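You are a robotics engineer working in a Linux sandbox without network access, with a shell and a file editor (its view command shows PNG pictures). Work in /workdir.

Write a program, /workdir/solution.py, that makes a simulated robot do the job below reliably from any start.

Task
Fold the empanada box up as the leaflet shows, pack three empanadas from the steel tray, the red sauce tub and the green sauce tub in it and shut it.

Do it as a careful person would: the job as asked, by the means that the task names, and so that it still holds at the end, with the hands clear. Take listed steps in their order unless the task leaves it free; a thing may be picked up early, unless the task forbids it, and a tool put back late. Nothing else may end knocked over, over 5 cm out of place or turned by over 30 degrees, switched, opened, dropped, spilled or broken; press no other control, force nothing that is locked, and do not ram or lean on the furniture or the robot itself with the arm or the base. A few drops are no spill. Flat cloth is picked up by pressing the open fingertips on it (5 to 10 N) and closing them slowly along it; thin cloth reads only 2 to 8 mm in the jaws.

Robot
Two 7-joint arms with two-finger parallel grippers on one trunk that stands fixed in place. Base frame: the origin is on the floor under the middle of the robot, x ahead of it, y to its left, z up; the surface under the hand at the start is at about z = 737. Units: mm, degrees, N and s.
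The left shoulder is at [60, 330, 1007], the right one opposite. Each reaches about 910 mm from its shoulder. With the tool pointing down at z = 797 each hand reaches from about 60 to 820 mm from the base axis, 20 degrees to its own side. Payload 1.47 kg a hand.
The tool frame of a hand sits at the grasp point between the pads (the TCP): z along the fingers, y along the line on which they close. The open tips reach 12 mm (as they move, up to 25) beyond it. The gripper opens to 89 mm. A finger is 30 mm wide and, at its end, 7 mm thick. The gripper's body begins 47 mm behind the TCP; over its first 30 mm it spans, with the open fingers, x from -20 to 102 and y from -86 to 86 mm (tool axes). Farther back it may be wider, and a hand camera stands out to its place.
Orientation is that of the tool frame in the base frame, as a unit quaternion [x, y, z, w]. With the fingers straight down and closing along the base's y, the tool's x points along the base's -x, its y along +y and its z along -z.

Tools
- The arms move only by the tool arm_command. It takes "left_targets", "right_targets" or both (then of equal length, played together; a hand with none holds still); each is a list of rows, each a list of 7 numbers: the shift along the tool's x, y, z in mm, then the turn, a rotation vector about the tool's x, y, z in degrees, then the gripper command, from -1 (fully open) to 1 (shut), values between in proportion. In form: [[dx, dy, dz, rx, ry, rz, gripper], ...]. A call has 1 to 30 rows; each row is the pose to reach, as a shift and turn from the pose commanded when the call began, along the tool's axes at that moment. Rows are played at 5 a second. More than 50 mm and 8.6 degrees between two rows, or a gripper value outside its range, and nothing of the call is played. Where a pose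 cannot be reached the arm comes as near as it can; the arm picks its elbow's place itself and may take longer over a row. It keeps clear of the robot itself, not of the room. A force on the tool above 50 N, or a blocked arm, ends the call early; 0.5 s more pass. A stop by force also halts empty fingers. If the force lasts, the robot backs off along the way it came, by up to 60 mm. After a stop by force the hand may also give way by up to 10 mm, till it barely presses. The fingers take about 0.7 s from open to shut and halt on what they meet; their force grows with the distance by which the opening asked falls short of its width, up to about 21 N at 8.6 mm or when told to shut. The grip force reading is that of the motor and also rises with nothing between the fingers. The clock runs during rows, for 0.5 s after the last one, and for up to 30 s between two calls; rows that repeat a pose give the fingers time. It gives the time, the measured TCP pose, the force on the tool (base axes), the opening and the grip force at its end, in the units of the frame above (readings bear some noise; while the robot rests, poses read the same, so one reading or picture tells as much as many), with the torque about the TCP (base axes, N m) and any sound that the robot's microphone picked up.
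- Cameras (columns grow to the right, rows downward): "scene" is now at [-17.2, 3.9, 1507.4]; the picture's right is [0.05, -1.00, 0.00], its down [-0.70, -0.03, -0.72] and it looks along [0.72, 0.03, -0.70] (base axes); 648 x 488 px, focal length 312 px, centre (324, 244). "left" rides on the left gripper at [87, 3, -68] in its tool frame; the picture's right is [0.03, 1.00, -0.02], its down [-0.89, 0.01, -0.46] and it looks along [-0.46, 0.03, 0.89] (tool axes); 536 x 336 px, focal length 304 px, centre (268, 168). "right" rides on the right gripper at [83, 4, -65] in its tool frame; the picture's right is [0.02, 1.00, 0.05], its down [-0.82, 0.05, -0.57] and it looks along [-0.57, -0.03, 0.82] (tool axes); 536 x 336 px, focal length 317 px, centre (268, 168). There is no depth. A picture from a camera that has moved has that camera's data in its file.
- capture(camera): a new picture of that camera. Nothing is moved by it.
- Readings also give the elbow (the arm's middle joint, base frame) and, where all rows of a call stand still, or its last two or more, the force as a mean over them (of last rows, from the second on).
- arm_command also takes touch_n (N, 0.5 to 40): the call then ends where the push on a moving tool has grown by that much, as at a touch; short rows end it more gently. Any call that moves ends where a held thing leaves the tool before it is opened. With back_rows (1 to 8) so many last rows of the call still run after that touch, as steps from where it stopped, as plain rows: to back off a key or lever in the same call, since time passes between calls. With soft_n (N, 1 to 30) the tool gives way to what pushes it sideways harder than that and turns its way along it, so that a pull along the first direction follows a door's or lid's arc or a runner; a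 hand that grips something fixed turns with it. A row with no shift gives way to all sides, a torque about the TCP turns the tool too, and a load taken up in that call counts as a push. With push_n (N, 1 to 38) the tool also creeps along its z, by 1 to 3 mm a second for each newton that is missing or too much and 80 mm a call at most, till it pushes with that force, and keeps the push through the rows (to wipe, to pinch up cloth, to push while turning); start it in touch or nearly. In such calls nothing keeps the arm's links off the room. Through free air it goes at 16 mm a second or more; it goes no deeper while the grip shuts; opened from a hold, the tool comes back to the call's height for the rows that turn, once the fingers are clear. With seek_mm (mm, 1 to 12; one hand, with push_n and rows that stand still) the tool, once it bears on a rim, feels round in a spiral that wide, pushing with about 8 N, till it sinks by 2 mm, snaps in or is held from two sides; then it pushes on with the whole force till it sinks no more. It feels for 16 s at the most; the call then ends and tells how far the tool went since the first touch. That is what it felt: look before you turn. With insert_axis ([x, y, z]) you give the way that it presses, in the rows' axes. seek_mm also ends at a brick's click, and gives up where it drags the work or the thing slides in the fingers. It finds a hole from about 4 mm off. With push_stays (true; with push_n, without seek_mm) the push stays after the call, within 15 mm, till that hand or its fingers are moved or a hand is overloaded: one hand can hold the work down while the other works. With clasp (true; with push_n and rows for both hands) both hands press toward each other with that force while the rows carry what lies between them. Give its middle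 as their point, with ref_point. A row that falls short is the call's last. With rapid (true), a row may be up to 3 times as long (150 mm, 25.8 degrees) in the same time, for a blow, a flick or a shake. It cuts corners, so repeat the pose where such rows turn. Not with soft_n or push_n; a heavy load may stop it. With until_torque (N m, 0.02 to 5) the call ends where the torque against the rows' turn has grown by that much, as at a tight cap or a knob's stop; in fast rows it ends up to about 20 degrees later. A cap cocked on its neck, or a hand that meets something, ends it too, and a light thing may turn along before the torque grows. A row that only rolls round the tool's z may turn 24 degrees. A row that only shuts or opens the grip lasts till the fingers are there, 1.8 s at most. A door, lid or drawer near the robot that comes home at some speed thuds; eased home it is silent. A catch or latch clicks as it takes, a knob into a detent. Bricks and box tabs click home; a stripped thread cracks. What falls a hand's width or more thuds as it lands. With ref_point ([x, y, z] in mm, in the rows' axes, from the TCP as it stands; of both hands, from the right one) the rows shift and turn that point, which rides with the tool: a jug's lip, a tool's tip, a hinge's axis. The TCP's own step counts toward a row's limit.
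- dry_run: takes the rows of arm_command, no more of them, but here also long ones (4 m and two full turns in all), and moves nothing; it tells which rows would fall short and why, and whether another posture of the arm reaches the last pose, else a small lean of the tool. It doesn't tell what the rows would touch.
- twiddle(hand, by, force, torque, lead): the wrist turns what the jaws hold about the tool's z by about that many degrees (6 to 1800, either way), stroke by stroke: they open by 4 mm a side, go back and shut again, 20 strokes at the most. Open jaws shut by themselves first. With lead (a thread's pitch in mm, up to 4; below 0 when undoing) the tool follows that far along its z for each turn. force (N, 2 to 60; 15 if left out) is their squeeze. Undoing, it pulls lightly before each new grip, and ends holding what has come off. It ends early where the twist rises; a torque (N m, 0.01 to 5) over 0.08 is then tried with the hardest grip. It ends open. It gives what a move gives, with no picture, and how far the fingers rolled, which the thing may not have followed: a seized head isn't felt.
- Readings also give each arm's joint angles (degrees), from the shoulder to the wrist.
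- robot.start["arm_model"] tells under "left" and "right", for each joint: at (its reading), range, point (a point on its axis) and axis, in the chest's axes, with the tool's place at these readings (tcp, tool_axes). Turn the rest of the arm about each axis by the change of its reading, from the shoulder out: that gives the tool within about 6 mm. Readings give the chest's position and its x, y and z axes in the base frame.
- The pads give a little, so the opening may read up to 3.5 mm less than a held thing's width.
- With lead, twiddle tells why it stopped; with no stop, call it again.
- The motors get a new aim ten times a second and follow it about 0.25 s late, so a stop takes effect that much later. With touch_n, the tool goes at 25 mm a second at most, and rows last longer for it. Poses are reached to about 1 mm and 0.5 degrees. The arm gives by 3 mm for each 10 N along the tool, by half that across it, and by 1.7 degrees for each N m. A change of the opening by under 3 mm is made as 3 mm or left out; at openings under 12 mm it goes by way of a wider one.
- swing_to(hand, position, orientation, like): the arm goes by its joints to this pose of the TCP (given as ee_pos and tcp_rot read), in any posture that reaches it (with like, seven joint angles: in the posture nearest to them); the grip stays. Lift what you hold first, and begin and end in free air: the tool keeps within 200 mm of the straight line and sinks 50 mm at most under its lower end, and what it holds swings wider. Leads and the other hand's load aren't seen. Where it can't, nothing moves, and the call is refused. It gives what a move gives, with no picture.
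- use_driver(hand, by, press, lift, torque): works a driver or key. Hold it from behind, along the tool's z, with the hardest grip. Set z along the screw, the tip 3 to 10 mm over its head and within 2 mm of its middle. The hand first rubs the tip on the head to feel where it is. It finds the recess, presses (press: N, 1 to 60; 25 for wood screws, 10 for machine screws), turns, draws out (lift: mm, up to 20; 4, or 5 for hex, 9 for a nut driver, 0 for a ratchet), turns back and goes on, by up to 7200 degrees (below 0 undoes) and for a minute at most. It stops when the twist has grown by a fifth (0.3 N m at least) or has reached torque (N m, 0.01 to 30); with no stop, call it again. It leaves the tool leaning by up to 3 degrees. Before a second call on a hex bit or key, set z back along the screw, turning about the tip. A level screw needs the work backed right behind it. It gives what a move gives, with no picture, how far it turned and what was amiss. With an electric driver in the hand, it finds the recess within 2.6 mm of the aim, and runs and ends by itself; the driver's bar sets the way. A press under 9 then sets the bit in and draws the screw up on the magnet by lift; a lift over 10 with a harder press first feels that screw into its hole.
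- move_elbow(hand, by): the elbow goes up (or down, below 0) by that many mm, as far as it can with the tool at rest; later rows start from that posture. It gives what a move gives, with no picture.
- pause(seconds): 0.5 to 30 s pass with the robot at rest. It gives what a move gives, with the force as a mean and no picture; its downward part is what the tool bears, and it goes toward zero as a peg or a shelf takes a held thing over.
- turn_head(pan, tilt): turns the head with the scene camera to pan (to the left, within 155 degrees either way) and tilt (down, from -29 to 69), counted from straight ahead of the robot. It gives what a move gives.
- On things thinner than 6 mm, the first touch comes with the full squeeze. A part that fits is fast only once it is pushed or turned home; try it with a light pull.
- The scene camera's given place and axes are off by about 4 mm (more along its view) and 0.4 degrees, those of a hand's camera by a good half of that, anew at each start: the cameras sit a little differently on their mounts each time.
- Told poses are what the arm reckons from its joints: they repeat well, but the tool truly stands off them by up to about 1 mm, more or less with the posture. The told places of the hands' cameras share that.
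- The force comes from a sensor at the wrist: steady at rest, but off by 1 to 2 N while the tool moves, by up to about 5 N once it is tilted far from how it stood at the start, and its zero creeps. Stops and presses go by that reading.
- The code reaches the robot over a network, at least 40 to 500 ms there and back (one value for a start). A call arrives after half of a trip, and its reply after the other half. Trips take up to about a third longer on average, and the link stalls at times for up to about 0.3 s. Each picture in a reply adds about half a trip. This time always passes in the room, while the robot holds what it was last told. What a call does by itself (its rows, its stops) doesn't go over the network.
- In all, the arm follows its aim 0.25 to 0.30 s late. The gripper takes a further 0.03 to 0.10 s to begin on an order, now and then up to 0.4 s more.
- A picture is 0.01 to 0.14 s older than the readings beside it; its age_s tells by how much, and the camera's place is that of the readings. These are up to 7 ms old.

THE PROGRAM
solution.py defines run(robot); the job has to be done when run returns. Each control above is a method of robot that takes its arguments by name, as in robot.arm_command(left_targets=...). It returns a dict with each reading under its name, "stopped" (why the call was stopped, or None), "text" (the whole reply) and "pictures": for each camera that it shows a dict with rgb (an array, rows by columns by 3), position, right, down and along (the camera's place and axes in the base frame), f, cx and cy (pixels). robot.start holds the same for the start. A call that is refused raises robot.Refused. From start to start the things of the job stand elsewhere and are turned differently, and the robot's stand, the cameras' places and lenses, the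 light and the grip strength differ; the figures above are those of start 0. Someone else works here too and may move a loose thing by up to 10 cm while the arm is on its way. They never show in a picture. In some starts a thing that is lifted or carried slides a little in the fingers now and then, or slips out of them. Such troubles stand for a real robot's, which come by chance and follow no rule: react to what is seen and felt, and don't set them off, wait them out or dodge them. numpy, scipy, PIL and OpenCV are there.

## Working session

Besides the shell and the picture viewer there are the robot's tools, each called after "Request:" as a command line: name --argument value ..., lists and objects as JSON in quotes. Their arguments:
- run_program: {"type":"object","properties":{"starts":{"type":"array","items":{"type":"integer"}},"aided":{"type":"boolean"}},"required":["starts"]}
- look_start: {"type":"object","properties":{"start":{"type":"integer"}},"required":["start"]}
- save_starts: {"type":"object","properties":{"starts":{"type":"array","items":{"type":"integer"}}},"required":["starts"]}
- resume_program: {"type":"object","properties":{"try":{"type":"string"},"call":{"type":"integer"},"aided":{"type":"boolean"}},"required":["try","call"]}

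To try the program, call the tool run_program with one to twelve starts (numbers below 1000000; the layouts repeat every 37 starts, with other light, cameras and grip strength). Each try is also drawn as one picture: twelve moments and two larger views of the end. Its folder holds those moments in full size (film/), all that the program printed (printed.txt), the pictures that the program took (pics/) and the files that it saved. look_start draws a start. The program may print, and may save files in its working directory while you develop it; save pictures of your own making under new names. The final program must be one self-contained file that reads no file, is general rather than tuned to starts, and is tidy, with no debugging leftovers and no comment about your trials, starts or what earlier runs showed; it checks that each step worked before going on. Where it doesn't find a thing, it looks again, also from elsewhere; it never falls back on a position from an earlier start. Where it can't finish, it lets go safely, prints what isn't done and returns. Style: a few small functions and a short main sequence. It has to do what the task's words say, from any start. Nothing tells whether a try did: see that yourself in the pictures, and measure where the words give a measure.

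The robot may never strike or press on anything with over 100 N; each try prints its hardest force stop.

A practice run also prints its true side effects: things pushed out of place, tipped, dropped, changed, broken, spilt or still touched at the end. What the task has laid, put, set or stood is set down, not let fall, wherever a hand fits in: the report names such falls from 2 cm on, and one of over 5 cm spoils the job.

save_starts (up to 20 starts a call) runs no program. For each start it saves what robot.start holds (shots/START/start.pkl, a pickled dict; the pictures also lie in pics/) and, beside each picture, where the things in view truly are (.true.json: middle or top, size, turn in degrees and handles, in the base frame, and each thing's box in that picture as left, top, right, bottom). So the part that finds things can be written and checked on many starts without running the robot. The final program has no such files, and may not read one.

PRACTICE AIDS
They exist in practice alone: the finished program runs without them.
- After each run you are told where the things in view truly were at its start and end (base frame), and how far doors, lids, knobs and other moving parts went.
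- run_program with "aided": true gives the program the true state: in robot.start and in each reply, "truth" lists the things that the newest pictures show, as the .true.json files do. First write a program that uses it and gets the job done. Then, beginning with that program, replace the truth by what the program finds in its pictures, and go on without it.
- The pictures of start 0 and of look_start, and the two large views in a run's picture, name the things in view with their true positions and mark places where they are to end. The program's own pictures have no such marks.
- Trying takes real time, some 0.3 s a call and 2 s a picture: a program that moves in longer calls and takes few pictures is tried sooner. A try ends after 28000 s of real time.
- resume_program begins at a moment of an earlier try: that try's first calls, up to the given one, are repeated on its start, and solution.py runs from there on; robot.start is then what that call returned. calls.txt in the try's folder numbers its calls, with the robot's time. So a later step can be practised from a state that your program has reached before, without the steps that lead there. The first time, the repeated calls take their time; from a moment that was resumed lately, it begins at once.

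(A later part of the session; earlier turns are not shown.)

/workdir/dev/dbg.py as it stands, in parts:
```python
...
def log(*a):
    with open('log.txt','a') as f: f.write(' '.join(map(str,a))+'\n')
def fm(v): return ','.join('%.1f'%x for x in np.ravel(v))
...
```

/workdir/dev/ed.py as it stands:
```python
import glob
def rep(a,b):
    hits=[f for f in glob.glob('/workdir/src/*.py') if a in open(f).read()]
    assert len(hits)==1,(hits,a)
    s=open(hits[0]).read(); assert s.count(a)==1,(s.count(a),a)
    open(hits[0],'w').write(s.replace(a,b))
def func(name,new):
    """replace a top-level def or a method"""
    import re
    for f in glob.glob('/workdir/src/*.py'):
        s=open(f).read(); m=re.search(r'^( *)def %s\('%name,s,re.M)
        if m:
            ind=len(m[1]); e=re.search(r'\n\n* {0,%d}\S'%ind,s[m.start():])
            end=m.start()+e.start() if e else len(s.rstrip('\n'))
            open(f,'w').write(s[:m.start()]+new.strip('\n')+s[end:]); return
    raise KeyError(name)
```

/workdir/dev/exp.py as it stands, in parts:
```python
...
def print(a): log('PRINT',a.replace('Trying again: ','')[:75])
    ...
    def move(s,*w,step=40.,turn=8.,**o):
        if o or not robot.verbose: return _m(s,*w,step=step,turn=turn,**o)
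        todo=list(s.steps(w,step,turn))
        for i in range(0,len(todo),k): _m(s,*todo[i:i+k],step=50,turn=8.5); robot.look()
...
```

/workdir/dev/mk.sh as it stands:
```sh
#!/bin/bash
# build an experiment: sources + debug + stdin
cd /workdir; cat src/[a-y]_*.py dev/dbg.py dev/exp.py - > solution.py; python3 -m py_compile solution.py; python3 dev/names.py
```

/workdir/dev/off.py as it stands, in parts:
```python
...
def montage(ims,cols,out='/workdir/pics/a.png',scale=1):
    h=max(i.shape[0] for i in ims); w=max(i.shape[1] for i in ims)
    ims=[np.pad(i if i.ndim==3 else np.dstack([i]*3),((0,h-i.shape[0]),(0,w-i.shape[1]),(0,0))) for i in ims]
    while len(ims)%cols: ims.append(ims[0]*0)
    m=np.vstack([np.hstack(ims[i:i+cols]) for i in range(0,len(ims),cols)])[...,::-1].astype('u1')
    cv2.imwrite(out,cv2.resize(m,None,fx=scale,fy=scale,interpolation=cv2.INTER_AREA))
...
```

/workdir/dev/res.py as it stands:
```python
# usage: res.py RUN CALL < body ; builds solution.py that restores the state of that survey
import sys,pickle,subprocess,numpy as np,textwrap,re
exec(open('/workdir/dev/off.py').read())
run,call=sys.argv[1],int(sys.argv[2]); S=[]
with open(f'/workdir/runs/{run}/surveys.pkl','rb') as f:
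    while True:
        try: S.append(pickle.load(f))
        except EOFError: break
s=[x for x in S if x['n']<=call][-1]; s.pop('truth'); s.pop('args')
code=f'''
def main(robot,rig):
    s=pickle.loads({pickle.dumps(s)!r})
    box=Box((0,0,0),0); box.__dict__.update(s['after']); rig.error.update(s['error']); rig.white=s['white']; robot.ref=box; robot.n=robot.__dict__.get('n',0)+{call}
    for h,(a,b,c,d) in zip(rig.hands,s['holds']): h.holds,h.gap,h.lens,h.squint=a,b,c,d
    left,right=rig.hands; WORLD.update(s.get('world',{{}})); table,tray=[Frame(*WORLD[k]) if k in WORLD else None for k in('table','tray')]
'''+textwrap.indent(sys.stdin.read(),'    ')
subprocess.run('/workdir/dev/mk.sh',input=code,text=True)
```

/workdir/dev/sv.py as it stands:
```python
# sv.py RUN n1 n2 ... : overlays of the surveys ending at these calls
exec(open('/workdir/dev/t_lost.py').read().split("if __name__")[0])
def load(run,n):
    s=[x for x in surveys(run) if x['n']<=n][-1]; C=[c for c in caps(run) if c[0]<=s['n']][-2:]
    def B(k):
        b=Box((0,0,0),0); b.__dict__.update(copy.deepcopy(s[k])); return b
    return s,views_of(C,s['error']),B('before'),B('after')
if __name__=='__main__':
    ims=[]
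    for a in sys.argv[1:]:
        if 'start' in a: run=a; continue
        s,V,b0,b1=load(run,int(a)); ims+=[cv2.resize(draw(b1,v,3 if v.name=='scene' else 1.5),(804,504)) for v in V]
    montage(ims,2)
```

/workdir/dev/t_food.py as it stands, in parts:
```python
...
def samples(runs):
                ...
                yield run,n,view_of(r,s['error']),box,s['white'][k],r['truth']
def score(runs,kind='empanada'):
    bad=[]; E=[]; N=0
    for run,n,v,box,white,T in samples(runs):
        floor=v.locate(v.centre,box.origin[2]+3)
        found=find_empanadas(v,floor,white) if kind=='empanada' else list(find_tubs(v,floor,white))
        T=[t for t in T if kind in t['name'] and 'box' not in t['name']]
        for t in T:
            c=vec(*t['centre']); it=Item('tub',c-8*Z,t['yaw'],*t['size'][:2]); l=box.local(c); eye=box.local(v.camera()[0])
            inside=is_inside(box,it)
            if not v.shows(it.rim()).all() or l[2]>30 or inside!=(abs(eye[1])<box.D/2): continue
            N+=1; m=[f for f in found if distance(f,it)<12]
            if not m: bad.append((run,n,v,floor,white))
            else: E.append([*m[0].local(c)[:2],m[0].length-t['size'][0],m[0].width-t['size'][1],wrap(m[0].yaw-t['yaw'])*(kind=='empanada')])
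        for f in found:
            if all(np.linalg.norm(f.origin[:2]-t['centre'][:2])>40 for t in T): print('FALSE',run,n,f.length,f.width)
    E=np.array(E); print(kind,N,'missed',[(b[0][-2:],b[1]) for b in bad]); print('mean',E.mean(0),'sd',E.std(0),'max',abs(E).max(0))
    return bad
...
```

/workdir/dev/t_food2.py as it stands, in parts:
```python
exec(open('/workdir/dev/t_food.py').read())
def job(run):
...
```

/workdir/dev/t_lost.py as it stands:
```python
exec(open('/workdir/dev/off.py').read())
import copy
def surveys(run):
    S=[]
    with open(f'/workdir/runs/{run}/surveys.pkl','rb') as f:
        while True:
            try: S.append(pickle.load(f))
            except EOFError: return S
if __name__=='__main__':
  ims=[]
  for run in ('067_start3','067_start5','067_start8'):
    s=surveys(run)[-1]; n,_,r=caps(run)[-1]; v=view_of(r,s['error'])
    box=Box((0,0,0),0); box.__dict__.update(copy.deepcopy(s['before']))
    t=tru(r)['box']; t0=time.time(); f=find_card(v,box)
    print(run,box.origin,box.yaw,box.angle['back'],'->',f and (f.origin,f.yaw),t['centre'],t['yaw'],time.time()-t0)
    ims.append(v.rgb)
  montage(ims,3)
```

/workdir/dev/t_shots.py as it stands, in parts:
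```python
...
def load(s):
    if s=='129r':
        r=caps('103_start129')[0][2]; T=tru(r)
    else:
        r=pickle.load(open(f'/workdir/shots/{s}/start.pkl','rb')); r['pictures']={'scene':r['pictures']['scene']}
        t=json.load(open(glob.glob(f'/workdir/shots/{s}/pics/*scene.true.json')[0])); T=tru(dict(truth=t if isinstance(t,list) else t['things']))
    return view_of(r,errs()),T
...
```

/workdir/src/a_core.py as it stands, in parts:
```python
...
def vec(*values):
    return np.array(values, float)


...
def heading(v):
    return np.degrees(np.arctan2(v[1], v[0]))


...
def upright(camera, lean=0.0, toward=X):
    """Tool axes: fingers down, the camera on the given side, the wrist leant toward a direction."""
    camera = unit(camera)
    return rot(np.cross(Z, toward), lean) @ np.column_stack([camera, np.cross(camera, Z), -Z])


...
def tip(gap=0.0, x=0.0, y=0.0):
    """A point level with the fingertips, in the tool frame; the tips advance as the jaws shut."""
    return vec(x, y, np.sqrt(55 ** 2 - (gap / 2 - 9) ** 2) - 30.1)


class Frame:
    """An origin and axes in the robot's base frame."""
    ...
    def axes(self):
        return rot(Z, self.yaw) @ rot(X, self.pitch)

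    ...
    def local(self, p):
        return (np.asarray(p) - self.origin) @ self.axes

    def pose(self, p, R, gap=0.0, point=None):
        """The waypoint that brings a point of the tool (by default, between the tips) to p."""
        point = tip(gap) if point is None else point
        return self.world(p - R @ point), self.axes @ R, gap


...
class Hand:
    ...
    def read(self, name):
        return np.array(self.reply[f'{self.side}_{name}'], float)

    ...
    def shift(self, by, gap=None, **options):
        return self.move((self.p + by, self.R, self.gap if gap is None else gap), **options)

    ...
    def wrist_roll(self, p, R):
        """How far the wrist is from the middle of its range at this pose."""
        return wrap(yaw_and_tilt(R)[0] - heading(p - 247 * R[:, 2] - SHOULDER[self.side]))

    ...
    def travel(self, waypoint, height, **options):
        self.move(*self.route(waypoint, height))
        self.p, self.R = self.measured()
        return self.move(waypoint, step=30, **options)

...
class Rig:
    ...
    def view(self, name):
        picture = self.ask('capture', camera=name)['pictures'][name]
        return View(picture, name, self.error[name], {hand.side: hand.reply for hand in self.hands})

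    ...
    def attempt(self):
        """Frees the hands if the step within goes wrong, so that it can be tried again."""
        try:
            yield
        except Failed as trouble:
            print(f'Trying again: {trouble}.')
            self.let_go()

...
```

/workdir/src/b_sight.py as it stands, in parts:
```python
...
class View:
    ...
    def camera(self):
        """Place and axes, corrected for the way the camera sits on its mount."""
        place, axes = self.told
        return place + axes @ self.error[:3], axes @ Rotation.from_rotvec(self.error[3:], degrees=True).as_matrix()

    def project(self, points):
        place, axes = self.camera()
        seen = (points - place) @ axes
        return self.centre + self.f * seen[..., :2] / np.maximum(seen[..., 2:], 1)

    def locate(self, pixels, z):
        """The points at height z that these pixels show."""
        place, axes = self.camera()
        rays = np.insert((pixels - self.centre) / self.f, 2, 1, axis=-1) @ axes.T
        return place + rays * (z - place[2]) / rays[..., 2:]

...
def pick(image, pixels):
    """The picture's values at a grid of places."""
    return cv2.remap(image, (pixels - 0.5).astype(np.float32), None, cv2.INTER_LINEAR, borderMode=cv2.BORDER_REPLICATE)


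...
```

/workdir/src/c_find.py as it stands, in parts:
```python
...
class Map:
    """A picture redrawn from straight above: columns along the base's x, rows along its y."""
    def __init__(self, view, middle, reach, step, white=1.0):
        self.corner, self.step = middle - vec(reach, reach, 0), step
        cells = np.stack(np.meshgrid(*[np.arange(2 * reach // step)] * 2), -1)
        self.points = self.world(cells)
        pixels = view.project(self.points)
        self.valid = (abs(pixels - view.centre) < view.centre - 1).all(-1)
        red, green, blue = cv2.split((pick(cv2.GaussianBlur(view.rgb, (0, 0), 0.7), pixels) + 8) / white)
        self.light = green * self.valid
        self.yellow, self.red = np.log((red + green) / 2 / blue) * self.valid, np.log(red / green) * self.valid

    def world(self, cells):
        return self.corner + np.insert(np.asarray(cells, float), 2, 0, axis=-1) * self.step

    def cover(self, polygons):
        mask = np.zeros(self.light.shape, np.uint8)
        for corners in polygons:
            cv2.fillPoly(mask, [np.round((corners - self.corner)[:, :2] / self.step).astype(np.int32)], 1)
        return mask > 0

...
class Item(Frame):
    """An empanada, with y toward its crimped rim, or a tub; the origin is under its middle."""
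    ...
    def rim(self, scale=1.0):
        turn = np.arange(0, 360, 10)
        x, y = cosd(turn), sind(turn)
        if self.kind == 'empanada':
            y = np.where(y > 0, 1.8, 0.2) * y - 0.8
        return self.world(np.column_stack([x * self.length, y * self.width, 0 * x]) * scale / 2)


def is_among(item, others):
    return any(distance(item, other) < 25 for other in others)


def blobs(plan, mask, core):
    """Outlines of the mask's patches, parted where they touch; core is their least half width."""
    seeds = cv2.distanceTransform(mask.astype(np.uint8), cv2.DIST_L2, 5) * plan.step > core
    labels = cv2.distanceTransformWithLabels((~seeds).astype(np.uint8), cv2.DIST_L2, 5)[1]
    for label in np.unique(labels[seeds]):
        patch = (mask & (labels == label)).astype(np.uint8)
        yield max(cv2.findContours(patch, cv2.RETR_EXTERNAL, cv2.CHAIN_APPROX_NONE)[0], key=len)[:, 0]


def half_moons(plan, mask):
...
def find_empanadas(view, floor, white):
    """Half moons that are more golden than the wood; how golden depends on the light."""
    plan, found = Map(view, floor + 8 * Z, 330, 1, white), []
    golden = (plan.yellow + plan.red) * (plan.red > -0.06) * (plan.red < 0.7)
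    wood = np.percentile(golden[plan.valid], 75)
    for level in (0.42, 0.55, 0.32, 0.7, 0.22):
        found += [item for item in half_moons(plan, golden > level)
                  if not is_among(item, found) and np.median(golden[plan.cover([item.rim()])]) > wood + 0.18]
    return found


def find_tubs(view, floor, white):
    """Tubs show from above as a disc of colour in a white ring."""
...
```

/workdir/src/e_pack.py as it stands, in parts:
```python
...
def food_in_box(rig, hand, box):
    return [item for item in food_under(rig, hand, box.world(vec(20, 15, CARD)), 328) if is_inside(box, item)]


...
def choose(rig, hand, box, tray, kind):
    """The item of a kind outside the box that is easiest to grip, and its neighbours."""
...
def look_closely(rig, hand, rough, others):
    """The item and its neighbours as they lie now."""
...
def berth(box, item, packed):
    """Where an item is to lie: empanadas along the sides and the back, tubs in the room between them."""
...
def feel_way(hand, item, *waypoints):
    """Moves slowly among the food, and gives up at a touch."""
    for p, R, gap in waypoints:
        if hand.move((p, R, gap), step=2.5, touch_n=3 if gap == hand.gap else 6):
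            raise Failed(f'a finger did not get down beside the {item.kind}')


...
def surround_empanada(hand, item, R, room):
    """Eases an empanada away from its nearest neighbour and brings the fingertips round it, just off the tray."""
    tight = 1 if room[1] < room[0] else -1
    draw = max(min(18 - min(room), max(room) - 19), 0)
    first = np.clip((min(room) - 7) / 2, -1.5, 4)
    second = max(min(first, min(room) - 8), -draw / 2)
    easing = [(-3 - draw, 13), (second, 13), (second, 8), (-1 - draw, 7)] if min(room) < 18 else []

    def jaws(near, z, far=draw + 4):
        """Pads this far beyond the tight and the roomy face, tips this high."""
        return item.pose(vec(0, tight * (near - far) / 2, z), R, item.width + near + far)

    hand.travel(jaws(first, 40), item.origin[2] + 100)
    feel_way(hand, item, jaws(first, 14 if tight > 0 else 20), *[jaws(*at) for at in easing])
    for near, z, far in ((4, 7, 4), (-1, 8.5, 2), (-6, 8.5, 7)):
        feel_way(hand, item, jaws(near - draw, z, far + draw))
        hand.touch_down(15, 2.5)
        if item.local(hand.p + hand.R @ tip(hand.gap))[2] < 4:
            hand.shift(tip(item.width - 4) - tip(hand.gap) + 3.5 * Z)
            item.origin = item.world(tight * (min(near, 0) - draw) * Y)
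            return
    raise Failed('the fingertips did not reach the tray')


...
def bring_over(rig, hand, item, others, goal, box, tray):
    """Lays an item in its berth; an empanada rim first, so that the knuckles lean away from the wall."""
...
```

```bash
cd /workdir && cat > dev/fshow.py <<'E'
# fshow.py RUN n n RUN n ... : food detections
exec(open('/workdir/dev/t_food.py').read())
ims=[]
for a in sys.argv[1:]:
    if 'start' in a: S=list(samples([a])); continue
    run,n,v,box,white,T=[s for s in S if s[1]<=int(a)][-1]; floor=v.locate(v.centre,box.origin[2]+3); im=v.rgb.astype('u1')
    for f in [*find_empanadas(v,floor,white),*find_tubs(v,floor,white)]: cv2.polylines(im,[v.project(f.rim()+(8 if f.kind=='empanada' else 30)*Z).astype(int)],True,(0,0,255))
    cv2.putText(im,'%s %d'%(run[9:],n),(4,16),0,.6,(255,0,255),2); ims.append(im)
montage(ims,3,scale=.85)
E
grep -h "take" runs/115_start{164,226,342,376}/log.txt | cut -c1-120; python3 dev/fshow.py 115_start163 344 347 115_start226 279 300
```

```text
#418 take empanada room 0.0,21.4 tip -0.6,4.2,30.0 row 7 ( 0.1,-0.9,0.8
#443 take empanada room 0.0,21.2 tip -0.1,4.1,30.1 row 7 ( -0.3,-0.6,0.9
#468 take empanada room 0.0,21.3 tip 0.0,4.5,30.0 row 6 ( -0.4,-0.8,0.2
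#493 take empanada room 0.0,21.6 tip 1.1,4.3,29.0 row 7 ( -0.6,-1.2,-0.6
#355 take empanada room 53.4,11.8 tip 0.0,-4.2,9.8 row 2 ( -0.1,0.0,0.8
#301 take empanada room 19.2,8.3 tip 0.2,-0.8,6.3 row 1 ( 0.7,0.7,0.3
#371 take empanada room 53.1,0.0 tip 0.0,-14.6,6.9 row 2 ( -0.6,0.1,1.5
```

View /workdir/pics/a.png

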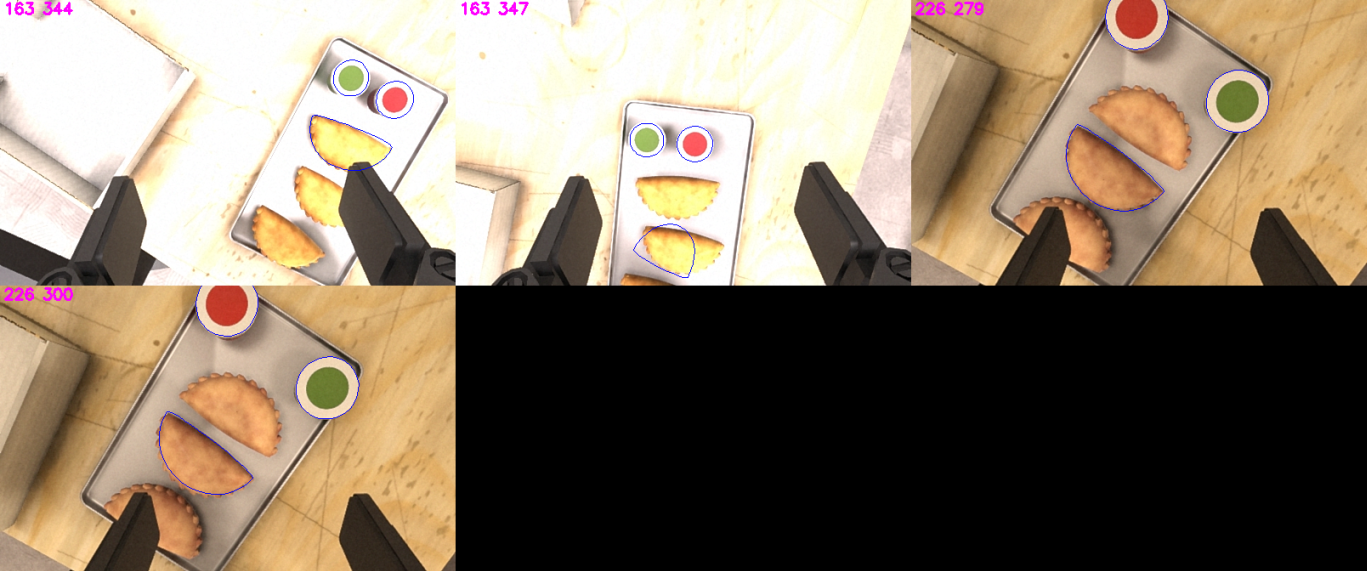

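```bash
cd /workdir && export OMP_NUM_THREADS=1 OPENBLAS_NUM_THREADS=1; python3 - <<'E'
exec(open('dev/ed.py').read())
rep("(plan.red > -0.06) * (plan.red < 0.7)","((plan.red > 0) | plan.burnt_out) * (plan.red < 0.7)")
rep("""        red, green, blue = cv2.split((pick(cv2.GaussianBlur(view.rgb, (0, 0), 0.7), pixels) + 8) / white)
        self.light = green * self.valid
""","""        colours = pick(cv2.GaussianBlur(view.rgb, (0, 0), 0.7), pixels)
        red, green, blue = cv2.split((colours + 8) / white)
        self.light, self.burnt_out = green * self.valid, colours[..., 0] > 245
""")
E
cat > /tmp/t.py <<'E'
exec(open('/workdir/dev/t_food.py').read())
def job(run):
    o=[]
    for k,(run,n,v,box,white,T) in enumerate(samples([run])):
        if k>45 or v.camera()[0][2]<box.origin[2]+150: continue
        floor=v.locate(v.centre,box.origin[2]+3); plan=Map(v,floor+8*Z,330,1,white); found=[]
        golden = (plan.yellow + plan.red) * ((plan.red > 0) | plan.burnt_out) * (plan.red < 0.7)
        wood = np.percentile(golden[plan.valid], 75); wr=np.percentile(plan.red[plan.valid],75)
        for level in (0.42, 0.55, 0.32, 0.7, 0.22):
            for f in half_moons(plan,golden>level):
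                if is_among(f,found): continue
                found.append(f); m=plan.cover([f.rim()]); ring=plan.cover([f.rim(1.4)])&~plan.cover([f.rim(1.15)])
                d=min([999]+[np.linalg.norm(f.origin[:2]-t['centre'][:2]) for t in T if t['name']=='empanada'])
                o.append((int(run[9:]),n,d,level*100,100*(np.median(golden[m])-wood),100*(np.median(plan.red[m])-wr),100*(np.median(golden[m])-np.median(golden[ring]))))
    return o
from multiprocessing import Pool
cv2.setNumThreads(0)
with Pool(2) as P: o=np.array(sum(P.map(job,[d.split('/')[-1] for g in ('115*','103*','086*') for d in sorted(glob.glob('/workdir/runs/'+g))],1),[]))
g=o[:,2]<30; print(g.sum(),(~g).sum()); print(np.percentile(o[g,2:],(0,1,5,50,99,100),axis=0)); print(o[~g][:14])
E
python3 /tmp/t.py 2>&1 | tail -24
```

```text
    result = (True, func(*args, **kwds))
                    ~~~~^^^^^^^^^^^^^^^
    return list(map(*args))
  File "/tmp/t.py", line 4, in job
    for k,(run,n,v,box,white,T) in enumerate(samples([run])):
                                   ~~~~~~~~~^^^^^^^^^^^^^^^^
  File "<string>", line 4, in samples
  File "<string>", line 5, in surveys
FileNotFoundError: [Errno 2] No such file or directory: '/workdir/runs/103_start111/surveys.pkl'
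"""

The above exception was the direct cause of the following exception:

Traceback (most recent call last):
  File "/tmp/t.py", line 18, in <module>
    with Pool(2) as P: o=np.array(sum(P.map(job,[d.split('/')[-1] for g in ('115*','103*','086*') for d in sorted(glob.glob('/workdir/runs/'+g))],1),[]))
                                      ~~~~~^^^^^^^^^^^^^^^^^^^^^^^^^^^^^^^^^^^^^^^^^^^^^^^^^^^^^^^^^^^^^^^^^^^^^^^^^^^^^^^^^^^^^^^^^^^^^^^^^^^^^^^^^
FileNotFoundError: [Errno 2] No such file or directory: '/workdir/runs/103_start111/surveys.pkl'
```

```bash
cd /workdir && export OMP_NUM_THREADS=1 OPENBLAS_NUM_THREADS=1; sed -i "s#d.split('/')\[-1\]#d.split('/')[-2]#; s#'/workdir/runs/'+g))#'/workdir/runs/'+g+'/surveys.pkl'))#" /tmp/t.py dev/t_food2.py; python3 /tmp/t.py 2>&1 | tail -22
```

```text
1713 117
[[  0.1  22.   17.7  -8.5  43.5]
 [  0.1  22.   22.1  -6.1  50.3]
 [  0.3  32.   32.8   5.8  57.6]
 [  1.   42.   57.1  13.9  79.3]
 [ 12.3  55.   88.7  23.7 113.1]
 [ 21.   70.   93.4  26.3 121.2]]
[[111.  296.  170.6  32.    7.2   2.4  36.3]
 [129.  333.  135.2  22.    5.4   1.3   3.7]
 [129.  374.   67.4  22.    4.8   1.5  23.4]
 [129.  407.   68.2  22.    6.9   2.3  24. ]
 [129.  432.   64.5  22.    8.    2.9  22.7]
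 [161.  276.   99.2  22.    0.5  -0.2  27.7]
 [161.  407.  271.2  22.    2.1  -0.   30.2]
 [163.  473.  191.8  22.   17.1   3.9  22. ]
 [164.  415.  171.3  22.    3.4   1.   10.5]
 [164.  415.  128.1  22.    4.3   3.   20.6]
 [164.  462.  119.5  22.   10.7   5.8  23.8]
 [164.  465.  123.3  22.    2.9   2.7  23.7]
 [164.  483.  117.9  22.   13.6   6.8  17.6]
 [164.  490.  123.3  22.    9.6   5.2  28.3]]
```

```bash
cd /workdir && export OMP_NUM_THREADS=1 OPENBLAS_NUM_THREADS=1; sed -i '$d' /tmp/t.py; cat >> /tmp/t.py <<'E'
g=o[:,2]<30; s=o[:,4]+o[:,6]; print(np.sort(s[g])[:8],np.sort(s[~g])[-8:],np.sort(o[~g,4])[-8:],np.sort(o[~g,6])[-8:]); print(o[g&(o[:,2]>9)][:,:4].astype(int).tolist())
E
python3 /tmp/t.py 2>&1 | tail
```

```text
[72.4 73.5 74.5 74.8 75.6 76.  76.7 77.2] [40.2 40.4 42.2 42.8 43.5 45.6 48.5 75.3] [11.9 12.2 13.6 15.2 16.4 17.1 17.5 20.9] [33.9 34.2 34.7 35.3 36.3 37.8 40.1 54.4]
[[129, 340, 9, 42], [129, 374, 14, 42], [129, 374, 10, 42], [129, 407, 13, 42], [129, 407, 9, 42], [129, 432, 12, 42], [129, 432, 9, 42], [161, 280, 17, 32], [161, 313, 14, 22], [163, 347, 12, 42], [163, 350, 10, 32], [164, 351, 12, 55], [226, 445, 9, 32], [342, 292, 11, 22], [342, 296, 10, 42], [342, 323, 11, 22], [342, 327, 11, 22], [124, 276, 10, 55], [124, 276, 21, 22], [124, 280, 20, 22], [124, 313, 9, 55], [13, 272, 12, 42], [13, 272, 17, 55], [13, 276, 17, 42], [13, 276, 13, 55], [18, 304, 12, 42], [18, 308, 14, 42], [18, 337, 11, 42], [18, 341, 11, 42], [19, 286, 12, 42], [19, 311, 13, 42], [19, 315, 13, 42], [19, 321, 10, 42], [44, 277, 10, 22], [44, 302, 12, 22], [46, 322, 11, 32], [46, 347, 9, 55], [46, 541, 9, 55]]
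```

```bash
cd /workdir && export OMP_NUM_THREADS=1 OPENBLAS_NUM_THREADS=1; python3 - <<'E'
exec(open('dev/ed.py').read())
func('find_empanadas','''
def find_empanadas(view, floor, white):
    """Half moons that are more golden than the wood and their surroundings; how golden depends on the light."""
    plan, found = Map(view, floor + 8 * Z, 330, 1, white), []
    golden = (plan.yellow + plan.red) * ((plan.red > 0) | plan.burnt_out) * (plan.red < 0.7)
    wood = np.percentile(golden[plan.valid], 75)
    for level in (0.42, 0.55, 0.32, 0.7, 0.22):
        for item in half_moons(plan, golden > level):
            inside, around = plan.cover([item.rim()]), plan.cover([item.rim(1.4)]) & ~plan.cover([item.rim(1.15)])
            if not is_among(item, found) and 2 * np.median(golden[inside]) > wood + np.median(golden[around]) + 0.6:
                found.append(item)
    return found
''')
E
python3 dev/t_food2.py '115_start163' '115_start226'; python3 - <<'E'
exec(open('dev/off.py').read())
import json,os
L={}
for s in os.listdir('shots'):
    t=json.load(open(glob.glob(f'shots/{s}/pics/*scene.true.json')[0])); t=t if isinstance(t,list) else t['things']
    I=[Item('empanada' if x['name']=='empanada' else 'tub',x['centre'],x['yaw'],*x['size'][:2]) for x in t if x['name'] in('empanada','sauce tub')]
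    if len(I)==5:
        o=[]
        for e in I:
            if e.kind=='empanada':
                x,y,_=e.local(np.vstack([u.rim() for u in I if u.kind=='tub'])).T
                o+=[((w*y)[(abs(x)<16)&(w*y>0)].min(initial=99)-e.width/2,w) for w in(-1,1)]
        L[int(s)%37]='%.0f%s'%(min(o)[0],'cs'[min(o)[1]<0]); sz=[x['size'] for x in t if x['name'] in('empanada','sauce tub')]
print(sorted(L.items()),sz)
E
python3 dev/fshow.py 115_start164 415 490 516
```

```text
163 | e 58 miss[344, 347, 347, 374, 398, 401]+1 w1.2 max[6 3 7 7] | t 35 miss[] w-2.8 max[3 3 5]
226 | e 53 miss[] w-0.9 max[4 4 6 7] | t 28 miss[] w-1.1 max[3 1 2]
[(0, '38s'), (1, '71s'), (2, '25c'), (3, '23c'), (4, '72s'), (5, '23s'), (6, '23s'), (7, '29s'), (8, '25c'), (9, '19c'), (10, '29s'), (11, '34c'), (12, '36s'), (13, '27s'), (14, '28s'), (15, '22s'), (16, '33s'), (17, '72s'), (18, '28c'), (19, '22s'), (20, '23s'), (21, '16s'), (22, '72s'), (23, '35s')] [[106.0, 56.0, 31.0], [106.0, 56.0, 31.0], [106.0, 56.0, 31.0], [47.0, 47.0, 31.0], [47.0, 47.0, 31.0]]
```

View /workdir/pics/a.png

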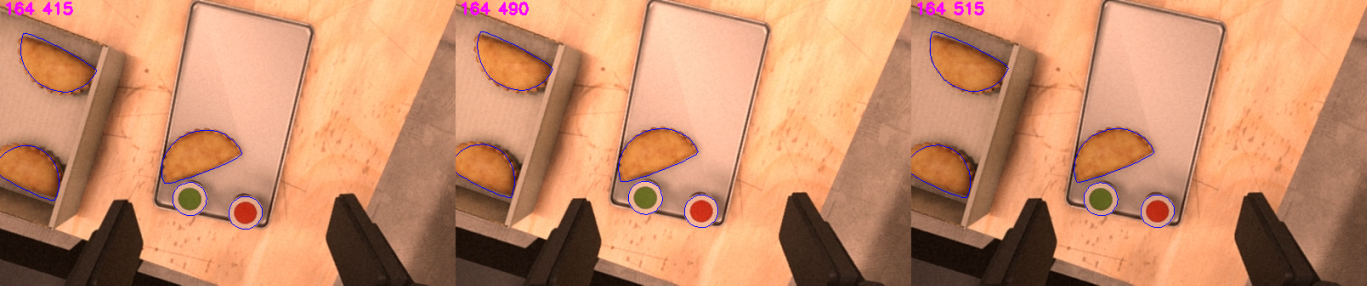

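```bash
cd /workdir && python3 - <<'E'
exec(open('dev/ed.py').read())
rep("""    hand.travel(jaws(first, 40), item.origin[2] + 100)
""","""    hand.travel(jaws(first, 40), item.origin[2] + 100)
    on_a_tub = hand.move(jaws(first, 25), step=2.5, touch_n=3)
    if on_a_tub:
        feel_way(hand, item, jaws(first, 35), jaws(first - 5, 35), jaws(first - 5, 27), jaws(first, 26))
""")
E
python3 - <<'E'
exec(open('/workdir/dev/t_food.py').read())
ims=[]
for run,n,v,box,white,T in samples(['115_start163']):
    if n in (344,347,374):
        floor=v.locate(v.centre,box.origin[2]+3); plan=Map(v,vec(430,-245,floor[2]+8),130,1,white)
        golden = (plan.yellow + plan.red) * ((plan.red > 0) | plan.burnt_out) * (plan.red < 0.7); ims.append(np.clip(golden*200,0,255))
print(white); montage(ims,3)
E
grep -n "PRINT\|survey" runs/115_start164/log.txt | tail -n 12 | cut -c1-70 | head -5
```

```text
[260.7 260.6 260.4]
11:551 #223 survey q0.90 at(443,124,-13) err(0.4,-1.7,-0.2) back=40/40
12:566 #231 survey q0.89 at(399,78,-1) err(0.0,-1.0,0.1)
13:605 #247 survey q0.89 at(400,78,-2) err(0.6,-0.6,-0.7) back=38/?
14:649 #263 survey q0.89 at(400,78,-2) err(0.6,-1.0,-0.6) back=38/?
15:703 #284 survey q0.86 at(399,78,-2) err(0.6,-1.5,-0.7) back=39/38
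```

View /workdir/pics/a.png

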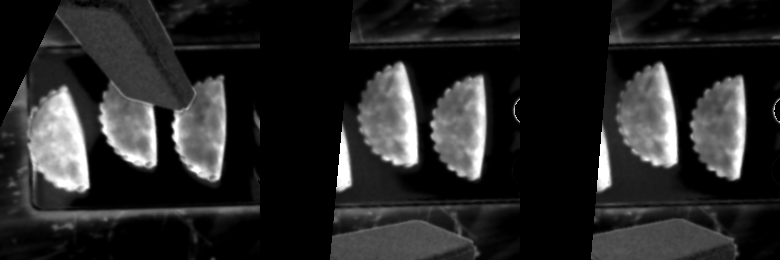

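```bash
cd /workdir && python3 - <<'E'
exec(open('/workdir/dev/t_food.py').read())
for run,n,v,box,white,T in samples(['115_start163']):
    if n in (344,347):
        floor=v.locate(v.centre,box.origin[2]+3); plan=Map(v,floor+8*Z,330,1,white)
        golden = (plan.yellow + plan.red) * ((plan.red > 0) | plan.burnt_out) * (plan.red < 0.7)
        print(n,floor,[t['centre'][:2] for t in T if t['name']=='empanada'])
        for level in (.42,.32,.22): print(level,[(plan.world(c.mean(0))[:2].round().tolist(),np.round(cv2.minAreaRect(c)[1]).tolist(),cv2.contourArea(c)) for c in blobs(plan,golden>level,15)][:5],len(list(half_moons(plan,golden>level))))
E
```

```text
344 [ 441.6 -113.4  735.1] [[500.0, -245.0], [428.0, -256.0], [356.0, -230.0]]
0.42 [([405.0, -37.0], [27.0, 136.0], 1765.0), ([429.0, -250.0], [87.0, 58.0], 3336.0), ([504.0, -247.0], [106.0, 54.0], 4036.5)] 1
0.32 [([535.0, -166.0], [10.0, 145.0], 741.0), ([345.0, -238.0], [125.0, 72.0], 5544.5), ([429.0, -250.0], [81.0, 64.0], 3459.5), ([427.0, -41.0], [36.0, 135.0], 2309.0), ([285.0, -49.0], [173.0, 64.0], 5001.0)] 0
0.22 [([410.0, -300.0], [187.0, 86.0], 9096.5), ([537.0, -165.0], [12.0, 149.0], 1044.0), ([353.0, -207.0], [170.0, 100.0], 8103.5), ([194.0, 59.0], [93.0, 43.0], 2119.0), ([408.0, -40.0], [43.0, 169.0], 4383.0)] 0
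347 [ 568.1 -250.5  735.1] [[500.0, -245.0], [428.0, -256.0], [356.0, -230.0]]
0.42 [([432.0, -293.0], [33.0, 38.0], 922.5), ([508.0, -281.0], [34.0, 41.0], 1043.5), ([431.0, -247.0], [74.0, 59.0], 3292.0), ([500.0, -237.0], [58.0, 76.0], 3162.0)] 1
0.32 [([460.0, -439.0], [110.0, 48.0], 2608.0), ([617.0, -262.0], [143.0, 7.0], 506.0), ([458.0, -134.0], [45.0, 97.0], 2875.0), ([413.0, -134.0], [27.0, 5.0], 84.5), ([392.0, -122.0], [44.0, 46.0], 1437.5)] 0
0.22 [([504.0, -440.0], [86.0, 158.0], 6477.5), ([431.0, -258.0], [107.0, 61.0], 4821.0), ([618.0, -265.0], [151.0, 17.0], 922.5), ([447.0, -141.0], [149.0, 80.0], 6268.0), ([466.0, -35.0], [190.0, 116.0], 8862.5)] 1
```

```bash
cd /workdir && export OMP_NUM_THREADS=1 OPENBLAS_NUM_THREADS=1; python3 - <<'E'
exec(open('dev/ed.py').read())
rep("""    seeds = cv2.distanceTransform(mask""","""    _, holes, stats, _ = cv2.connectedComponentsWithStats((~mask).astype(np.uint8))
    mask = mask | (stats[holes, cv2.CC_STAT_AREA] < 150)
    seeds = cv2.distanceTransform(mask""")
rep('''Outlines of the mask's patches, parted where they touch;''','''Outlines of the mask's patches, rid of specks and parted where they touch;''')
E
python3 dev/t_food2.py '115*' '103*' '086*' | grep -v "e [0-9]* miss\[\].*t [0-9]* miss\[\][^F]*$"; grep -n "arm_command\|capture" runs/115_start164/calls.txt | sed -n '375,400p' | grep capture | tr '\n' ' '; python3 - <<'E'
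exec(open('/workdir/dev/t_lost.py').read().split("if __name__")[0])
print([s['n'] for s in surveys('115_start164')][-14:],[s['n'] for s in surveys('115_start163')][12:17])
E
```

```text
408:408 916.2 s capture 409:409 916.7 s capture 412:412 919.7 s capture 415:415 924.6 s capture 418:418 928.3 s capture [284, 294, 306, 342, 376, 409, 434, 459, 484, 509, 542, 566, 590, 621] [217, 233, 249, 270, 282]multiprocessing.pool.RemoteTraceback: 
"""
Traceback (most recent call last):
  File "/workdir/dev/t_food2.py", line 7, in job
    for kind,found in (('empanada',find_empanadas(v,floor,white)),('tub',list(find_tubs(v,floor,white)))):
                                   ~~~~~~~~~~~~~~^^^^^^^^^^^^^^^
  File "/workdir/src/c_find.py", line 157, in find_empanadas
    for item in half_moons(plan, golden > level):
                ~~~~~~~~~~^^^^^^^^^^^^^^^^^^^^^^
  File "/workdir/src/c_find.py", line 141, in half_moons
    frame = Frame(plan.world((m['m10'] / m['m00'], m['m01'] / m['m00'])) - 8 * Z,
                              ~~~~~~~~~^~~~~~~~~~
ZeroDivisionError: float division by zero
"""

The above exception was the direct cause of the following exception:

Traceback (most recent call last):
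  File "/workdir/dev/t_food2.py", line 23, in <module>
    with Pool(2) as P: print('\n'.join(P.map(job,[d.split('/')[-2] for g in sys.argv[1:] for d in sorted(glob.glob('/workdir/runs/'+g+'/surveys.pkl'))],1)))
                                       ~~~~~^^^^^^^^^^^^^^^^^^^^^^^^^^^^^^^^^^^^^^^^^^^^^^^^^^^^^^^^^^^^^^^^^^^^^^^^^^^^^^^^^^^^^^^^^^^^^^^^^^^^^^^^^^^^^^
ZeroDivisionError: float division by zero
```

```bash
cd /workdir && export OMP_NUM_THREADS=1 OPENBLAS_NUM_THREADS=1; python3 - <<'E'
exec(open('dev/ed.py').read())
rep("""        yield max(cv2.findContours(patch, cv2.RETR_EXTERNAL, cv2.CHAIN_APPROX_NONE)[0], key=len)[:, 0]
""","""        cells = max(cv2.findContours(patch, cv2.RETR_EXTERNAL, cv2.CHAIN_APPROX_NONE)[0], key=len)[:, 0]
        if cv2.contourArea(cells) > core ** 2:
            yield cells
""")
E
python3 dev/t_food2.py '115*' '103*' '086*' 2>&1 | grep -v "e [0-9]* miss\[\].*t [0-9]* miss\[\][^F]*$" | tail; python3 dev/res.py 115_start164 409 <<'E'
_fw=feel_way
def fw(hand,item,*w):
    log('at',fm(item.local(hand.p+hand.R@tip(hand.gap))),round(hand.gap-item.width,1)); _fw(hand,item,*w)
globals()['feel_way']=fw
inside=food_in_box(rig,right,box)
rough,others=choose(rig,right,box,tray,'empanada'); item,others=look_closely(rig,right,rough,others)
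bring_over(rig,right,item,others,berth(box,item,inside),box,tray)
E
```

```text
163 | e 58 miss[317, 447] w0.9 max[12  3  6  5] | t 35 miss[] w-2.8 max[3 3 5]
18 | e 35 miss[] w0.0 max[2 2 3 1] | t 21 miss[] w-1.3 max[1 1 2] FALSE[(410, 'e')]
```

Request:
resume_program --try "115_start164" --call 409 --aided true

```text
start 164: the program ran to its end; ended at 945 s after 24 calls; force stops 0; side effects: empanada was let fall 3 cm into its place; picture: runs/116_start164/film.png
truly, at the start (base frame, mm): empanada box middle [450.0, 147.0, 737.0], turned -20.0 degrees; empanada middle [567.0, -183.0, 754.0], turned -84.0 degrees; empanada box inside top [450.0, 148.0, 738.0], turned -20.0 degrees; empanada middle [495.0, -191.0, 754.0], turned -72.0 degrees; empanada middle [419.0, -200.0, 754.0], turned -89.0 degrees; sauce tub middle [350.0, -243.0, 755.0], turned 167.0 degrees; sauce tub middle [344.0, -169.0, 755.0], turned -134.0 degrees; empanada box front wall middle [407.0, 26.0, 737.0], turned to -0.0 degrees (shut 90.0, open 0.0); empanada box wall top middle [397.0, 0.0, 737.0], turned to -0.0 degrees (shut 90.0, open 0.0); steel tray middle [458.0, -187.0, 742.0], turned -83.0 degrees; empanada box right side middle [583.0, 99.0, 737.0], turned to 0.0 degrees (shut 90.0, open 0.0); empanada box left side middle [317.0, 195.0, 737.0], turned to 0.0 degrees (shut 90.0, open 0.0); empanada box back wall middle [493.0, 268.0, 737.0], turned to -0.0 degrees (shut 90.0, open 0.0); empanada box inner wall middle [388.0, -27.0, 737.0], turned to 0.0 degrees (shut 90.0, open 0.0); empanada box right front ear middle [539.0, -24.0, 737.0], turned to -0.0 degrees (shut 90.0, open 0.0); empanada box left front ear middle [273.0, 71.0, 737.0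], turned to -0.0 degrees (shut 90.0, open 0.0)
truly, at the end (base frame, mm): empanada box middle [380.0, 75.0, 737.0], turned -2.0 degrees; empanada middle [433.0, 6.0, 752.0], turned -7.0 degrees; empanada box inside top [380.0, 77.0, 738.0], turned -2.0 degrees; empanada middle [446.0, 52.0, 765.0], turned 88.0 degrees; empanada middle [308.0, 52.0, 752.0], turned -96.0 degrees; sauce tub middle [350.0, -243.0, 755.0], turned 167.0 degrees; sauce tub middle [344.0, -169.0, 755.0], turned -134.0 degrees; steel tray middle [458.0, -187.0, 742.0], turned -83.0 degrees; empanada box lid flap middle [386.0, 273.0, 972.0], turned to 55.8 degrees (shut 90.0, open 0.0); empanada box wall top middle [376.0, -25.0, 789.0], turned to 86.5 degrees (shut 90.0, open 0.0); empanada box front wall middle [376.0, -27.0, 763.0], turned to 89.5 degrees (shut 90.0, open 0.0); empanada box inner wall middle [376.0, -22.0, 764.0], turned to 92.7 degrees (shut 90.0, open 0.0); empanada box lid middle [385.0, 252.0, 862.0], turned to 32.0 degrees (shut 90.0, open 0.0); empanada box left lid wing middle [273.0, 238.0, 872.0], turned to 88.9 degrees (shut 90.0, open 0.0); empanada box right lid wing middle [497.0, 231.0, 872.0], turned to 88.8 degrees (shut 90.0, open 0.0)
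truly, parts that move: empanada box front wall turns from 90 (shut) to 0 (open) degrees: -0 at the start, -10.5 to 90.5 on the way, 89.5 at the end; empanada box wall top turns from 90 (shut) to 0 (open) degrees: -0 at the start, -4.4 to 99.5 on the way, 86.5 at the end; empanada box right side turns from 90 (shut) to 0 (open) degrees: 0 at the start, -0.1 to 144 on the way, 89.8 at the end; empanada box left side turns from 90 (shut) to 0 (open) degrees: 0 at the start, 0 to 147.4 on the way, 90.4 at the end; empanada box back wall turns from 90 (shut) to 0 (open) degrees: -0 at the start, -4.2 to 90.5 on the way, 37.9 at the end; empanada box inner wall turns from 90 (shut) to 0 (open) degrees: 0 at the start, -3.7 to 105.7 on the way, 92.7 at the end; empanada box right front ear turns from 90 (shut) to 0 (open) degrees: -0 at the start, -3.4 to 147.6 on the way, 89.6 at the end; empanada box left front ear turns from 90 (shut) to 0 (open) degrees: -0 at the start, -23.2 to 147.3 on the way, 89.6 at the end
```

```bash
cd /workdir && cat runs/116*/log.txt | cut -c1-200 | head -14; grep -A3 "#211 SHORT" runs/115_start164/log.txt | cut -c1-200; grep -h -B1 "held th" runs/115_start164/log.txt | cut -c1-150| tail -n 2; grep -h "^pinches" runs/115*/log.txt | sed 's/.* 2.0 //'
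```

```text
#430 FAIL main:1604 > choose:1236 Failed('no empanada was found')
left [ 388.  559. 1117.] J [-138.   33.  125.  106.  -27.   95.   25.] F [-0.2  0.4 -0.1]
right [ 407. -333.  988.] J [-95.  97. 133. 152. -77. 102.  56.] F [ 0.2 -1.2 -0.1]
943 #433 look end box(380,75,737)y-2 t0 fw=90 iw=93 llw=89 ls=90 l=32 lf=56 rbe=89 rfe=90 rlw=89 rs=90 wt=86
pinches
#211 SHORT right carry>hold_front>hold>travel aim [421.  28. 851.] off [-2. -5. -1.] 19.0 J [ 87.  63. -82. 105. -96. -77. 175.] wrist 516
PRINT the right hand could not go on: it fell short.
551 #223 survey q0.90 at(443,124,-13) err(0.4,-1.7,-0.2) back=40/40
566 #231 survey q0.89 at(399,78,-1) err(0.0,-1.0,0.1)
783 #330 r 49.9,-199.7,108.0 F -0.1,-0.9,-0.4 g51 row 10 (right hand): the held thing left the tool; the commanded box(379,78,737)y-1 t0 fw=90 iw=93 l
PRINT the right hand could not go on: stopped in row 10 (right hand): the held th
pinches 2.1 2.1 2.1 6.3 #160:2c 6.6 6.6 2.1 2.1 2.1 2.1 7N (-1) 6N (-2) 4N (-1) 10N (6) 8N (0)
5N (-2) 5N (-3) 4N (-2) 5N (2) 5N (-1)
8N (-1) 10N (-1) 10N (-1) 7N (0) 7N (0)
pinches 1.9 1.9 1.9 6.3 #153:2c 6.7 6.3 1.9 1.9 1.9 1.9 7N (-2) 5N (-3)
pinches 2.1 2.1 2.1 6.5 #154:2c 6.8 6.5 2.1 2.1 2.1 2.1 6.8 6N 6N (-2) 6N (-2) 7N (-2) 7N (-1) 6N (4)
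6N (-1) 5N (-2) 5N (-2) 6N (4) 6N (-0)
7N (-1) 4N (-2) 4N (-2) 5N (6) 5N (-0)
7N (-1) 6N (-2) 6N (-1) 9N (1) 9N (-1)
6.6 6N (-2) 6N (-3) 5N (-3) 4N (-1) 6N (-1)
10N (-2) 8N (-3) 7N (-2) 7N (-0) 7N (-0)
5N (-1) 5N (-2) 6N (-2) 5N (-0) 6N (-0)
6N (-2) 6N (-2) 6N (-1) 8N (-0) 7N (1)
```

```bash
cd /workdir && python3 dev/res.py 103_start132 432 <<'E'
_fw=feel_way
def fw(hand,item,*w):
    if len(w)==4: log('on tub',fm(item.local(hand.p+hand.R@tip(hand.gap))))
    _fw(hand,item,*w)
globals()['feel_way']=fw
tub,_=choose(rig,right,box,tray,'green tub'); tub,_=look_closely(rig,right,tub,[])
inside=food_in_box(rig,right,box)
rough,others=max(inside,key=lambda i:box.local(i.origin)[1]),inside
u=tray.axes[:,0]*np.sign(tray.axes[:,0]@(tray.origin-tub.origin))
for flip,gap in ((0,0),(180,0),(0,2),(0,30)):
  for k in range(3):
    with rig.attempt():
        if k or rough is None: rough,others=choose(rig,right,box,tray,'empanada')
        item,others=look_closely(rig,right,rough,others); rough=None
        tub=next((o for o in others if o.kind=='green tub'),tub); log('gap',fm(item.local(tub.origin)[:2]),(item.width+tub.width)/2)
        far=Frame(tub.origin+u*(item.width/2+tub.width/2+25),heading(u)-90+flip)
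        bring_over(rig,right,item,others,far,box,tray)
        if gap<25:
            F=Frame(far.origin,heading(u)); right.travel(F.pose(vec(item.width/2+14,0,8),upright(Y if abs(right.wrist_roll(*F.pose(0,upright(Y))[:2]))<90 else -Y)),far.origin[2]+80); right.shift(-u*(7+25-gap),step=4); right.shift(60*Z)
        break
E
```

```text
(no output)
```

Request:
resume_program --try "103_start132" --call 432 --aided true

```text
start 132: the program ran to its end; ended at 1146 s after 185 calls; force stops 0; side effects: none; picture: runs/117_start132/film.png
truly, at the start (base frame, mm): empanada box middle [563.0, 199.0, 746.0], turned 7.0 degrees; empanada middle [438.0, -213.0, 764.0], turned 118.0 degrees; empanada box inside top [563.0, 200.0, 747.0], turned 7.0 degrees; empanada middle [498.0, -176.0, 764.0], turned 114.0 degrees; empanada middle [556.0, -119.0, 764.0], turned 137.0 degrees; sauce tub middle [593.0, -61.0, 764.0], turned -136.0 degrees; sauce tub middle [637.0, -114.0, 764.0], turned 139.0 degrees; empanada box left side middle [440.0, 183.0, 746.0], turned to 0.0 degrees (shut 90.0, open 0.0); empanada box left front ear middle [456.0, 57.0, 746.0], turned to -0.0 degrees (shut 90.0, open 0.0); steel tray middle [527.0, -155.0, 752.0], turned 121.0 degrees; empanada box front wall middle [579.0, 74.0, 746.0], turned to -0.0 degrees (shut 90.0, open 0.0); empanada box wall top middle [582.0, 47.0, 746.0], turned to -0.0 degrees (shut 90.0, open 0.0); empanada box left back ear middle [425.0, 307.0, 746.0], turned to 0.0 degrees (shut 90.0, open 0.0); empanada box inner wall middle [586.0, 21.0, 746.0], turned to -0.0 degrees (shut 90.0, open 0.0); empanada box back wall middle [547.0, 324.0, 746.0], turned to 0.0 degrees (shut 90.0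, open 0.0); empanada box right side middle [686.0, 214.0, 746.0], turned to 0.0 degrees (shut 90.0, open 0.0)
truly, at the end (base frame, mm): empanada box middle [479.0, 165.0, 746.0], turned -4.0 degrees; empanada middle [534.0, 131.0, 762.0], turned 85.0 degrees; empanada box inside top [480.0, 166.0, 747.0], turned -4.0 degrees; empanada middle [421.0, 141.0, 762.0], turned -98.0 degrees; empanada middle [494.0, -195.0, 764.0], turned 119.0 degrees; sauce tub middle [476.0, 107.0, 762.0], turned -35.0 degrees; sauce tub middle [561.0, -154.0, 764.0], turned 131.0 degrees; steel tray middle [527.0, -155.0, 752.0], turned 121.0 degrees; empanada box lid flap middle [493.0, 356.0, 978.0], turned to 55.2 degrees (shut 90.0, open 0.0); empanada box wall top middle [472.0, 66.0, 796.0], turned to 87.1 degrees (shut 90.0, open 0.0); empanada box front wall middle [472.0, 63.0, 771.0], turned to 89.4 degrees (shut 90.0, open 0.0); empanada box inner wall middle [473.0, 68.0, 772.0], turned to 92.0 degrees (shut 90.0, open 0.0); empanada box left lid wing middle [394.0, 326.0, 879.0], turned to 88.6 degrees (shut 90.0, open 0.0); empanada box lid middle [491.0, 336.0, 869.0], turned to 32.2 degrees (shut 90.0, open 0.0); empanada box right side middle [579.0, 158.0, 771.0], turned to 90.0 degrees (shut 90.0, open 0.0); empanada box left side middle [380.0, 172.0, 771.0], turned to 90.5 degrees (shut 90.0, open 0.0)
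truly, parts that move: empanada box left side turns from 90 (shut) to 0 (open) degrees: 0 at the start, 0 to 90.5 on the way, 90.5 at the end; empanada box left front ear turns from 90 (shut) to 0 (open) degrees: -0 at the start, -0 to -0 on the way, -0 at the end; empanada box front wall turns from 90 (shut) to 0 (open) degrees: -0 at the start, -0 to 89.4 on the way, 89.4 at the end; empanada box wall top turns from 90 (shut) to 0 (open) degrees: -0 at the start, -0 to 87.1 on the way, 87.1 at the end; empanada box left back ear turns from 90 (shut) to 0 (open) degrees: 0 at the start, 0 to 88.8 on the way, 88.8 at the end; empanada box inner wall turns from 90 (shut) to 0 (open) degrees: -0 at the start, -0 to 92 on the way, 92 at the end; empanada box back wall turns from 90 (shut) to 0 (open) degrees: 0 at the start, 0 to 38.5 on the way, 38.5 at the end; empanada box right side turns from 90 (shut) to 0 (open) degrees: 0 at the start, 0 to 90 on the way, 90 at the end
```

```bash
cd /workdir && cat runs/117*/log.txt | cut -c1-150 | head -24
```

```text
gap -114.9,378.3 52.25700576852252
gap 7.8,-49.2 52.799200635328916
on tub -0.5,10.5,29.1
#478 take empanada room 0.0,51.6 tip 0.4,15.1,29.1 row 4 ( -0.1,0.1,1.4
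PRINT a finger did not get down beside the empanada.
gap 7.9,-50.0 52.76203350859768
on tub -0.1,10.5,28.8
#499 take empanada room 0.0,51.6 tip -0.3,14.3,28.7 row 4 ( 0.3,-0.1,0.6
PRINT a finger did not get down beside the empanada.
gap 8.2,-50.3 52.72885368995654
on tub 0.5,11.5,28.7
#520 take empanada room 0.0,51.8 tip -0.2,14.0,28.7 row 4 ( 0.4,0.5,1.8
PRINT a finger did not get down beside the empanada.
gap 8.5,-50.6 52.627834109854874
on tub 0.5,11.8,29.0
#541 take empanada room 0.0,51.9 tip 0.0,14.2,27.0 row 4 ( 0.5,1.1,0.0
PRINT a finger did not get down beside the empanada.
gap 9.0,-53.6 52.389630982655135
on tub 0.4,10.8,29.1
gap 8.4,-59.4 52.235794388258626
pinches 5N (-3) 6N (-1) 6N (-2)
```

```bash
cd /workdir && sed -i 's/jaws(first - 5, 35), jaws(first - 5, 27), jaws(first, 26)/jaws(first - 10, 35), jaws(first - 10, 27), jaws(first, 26)/' src/e_pack.py solution.py
```

```text
(no output)
```

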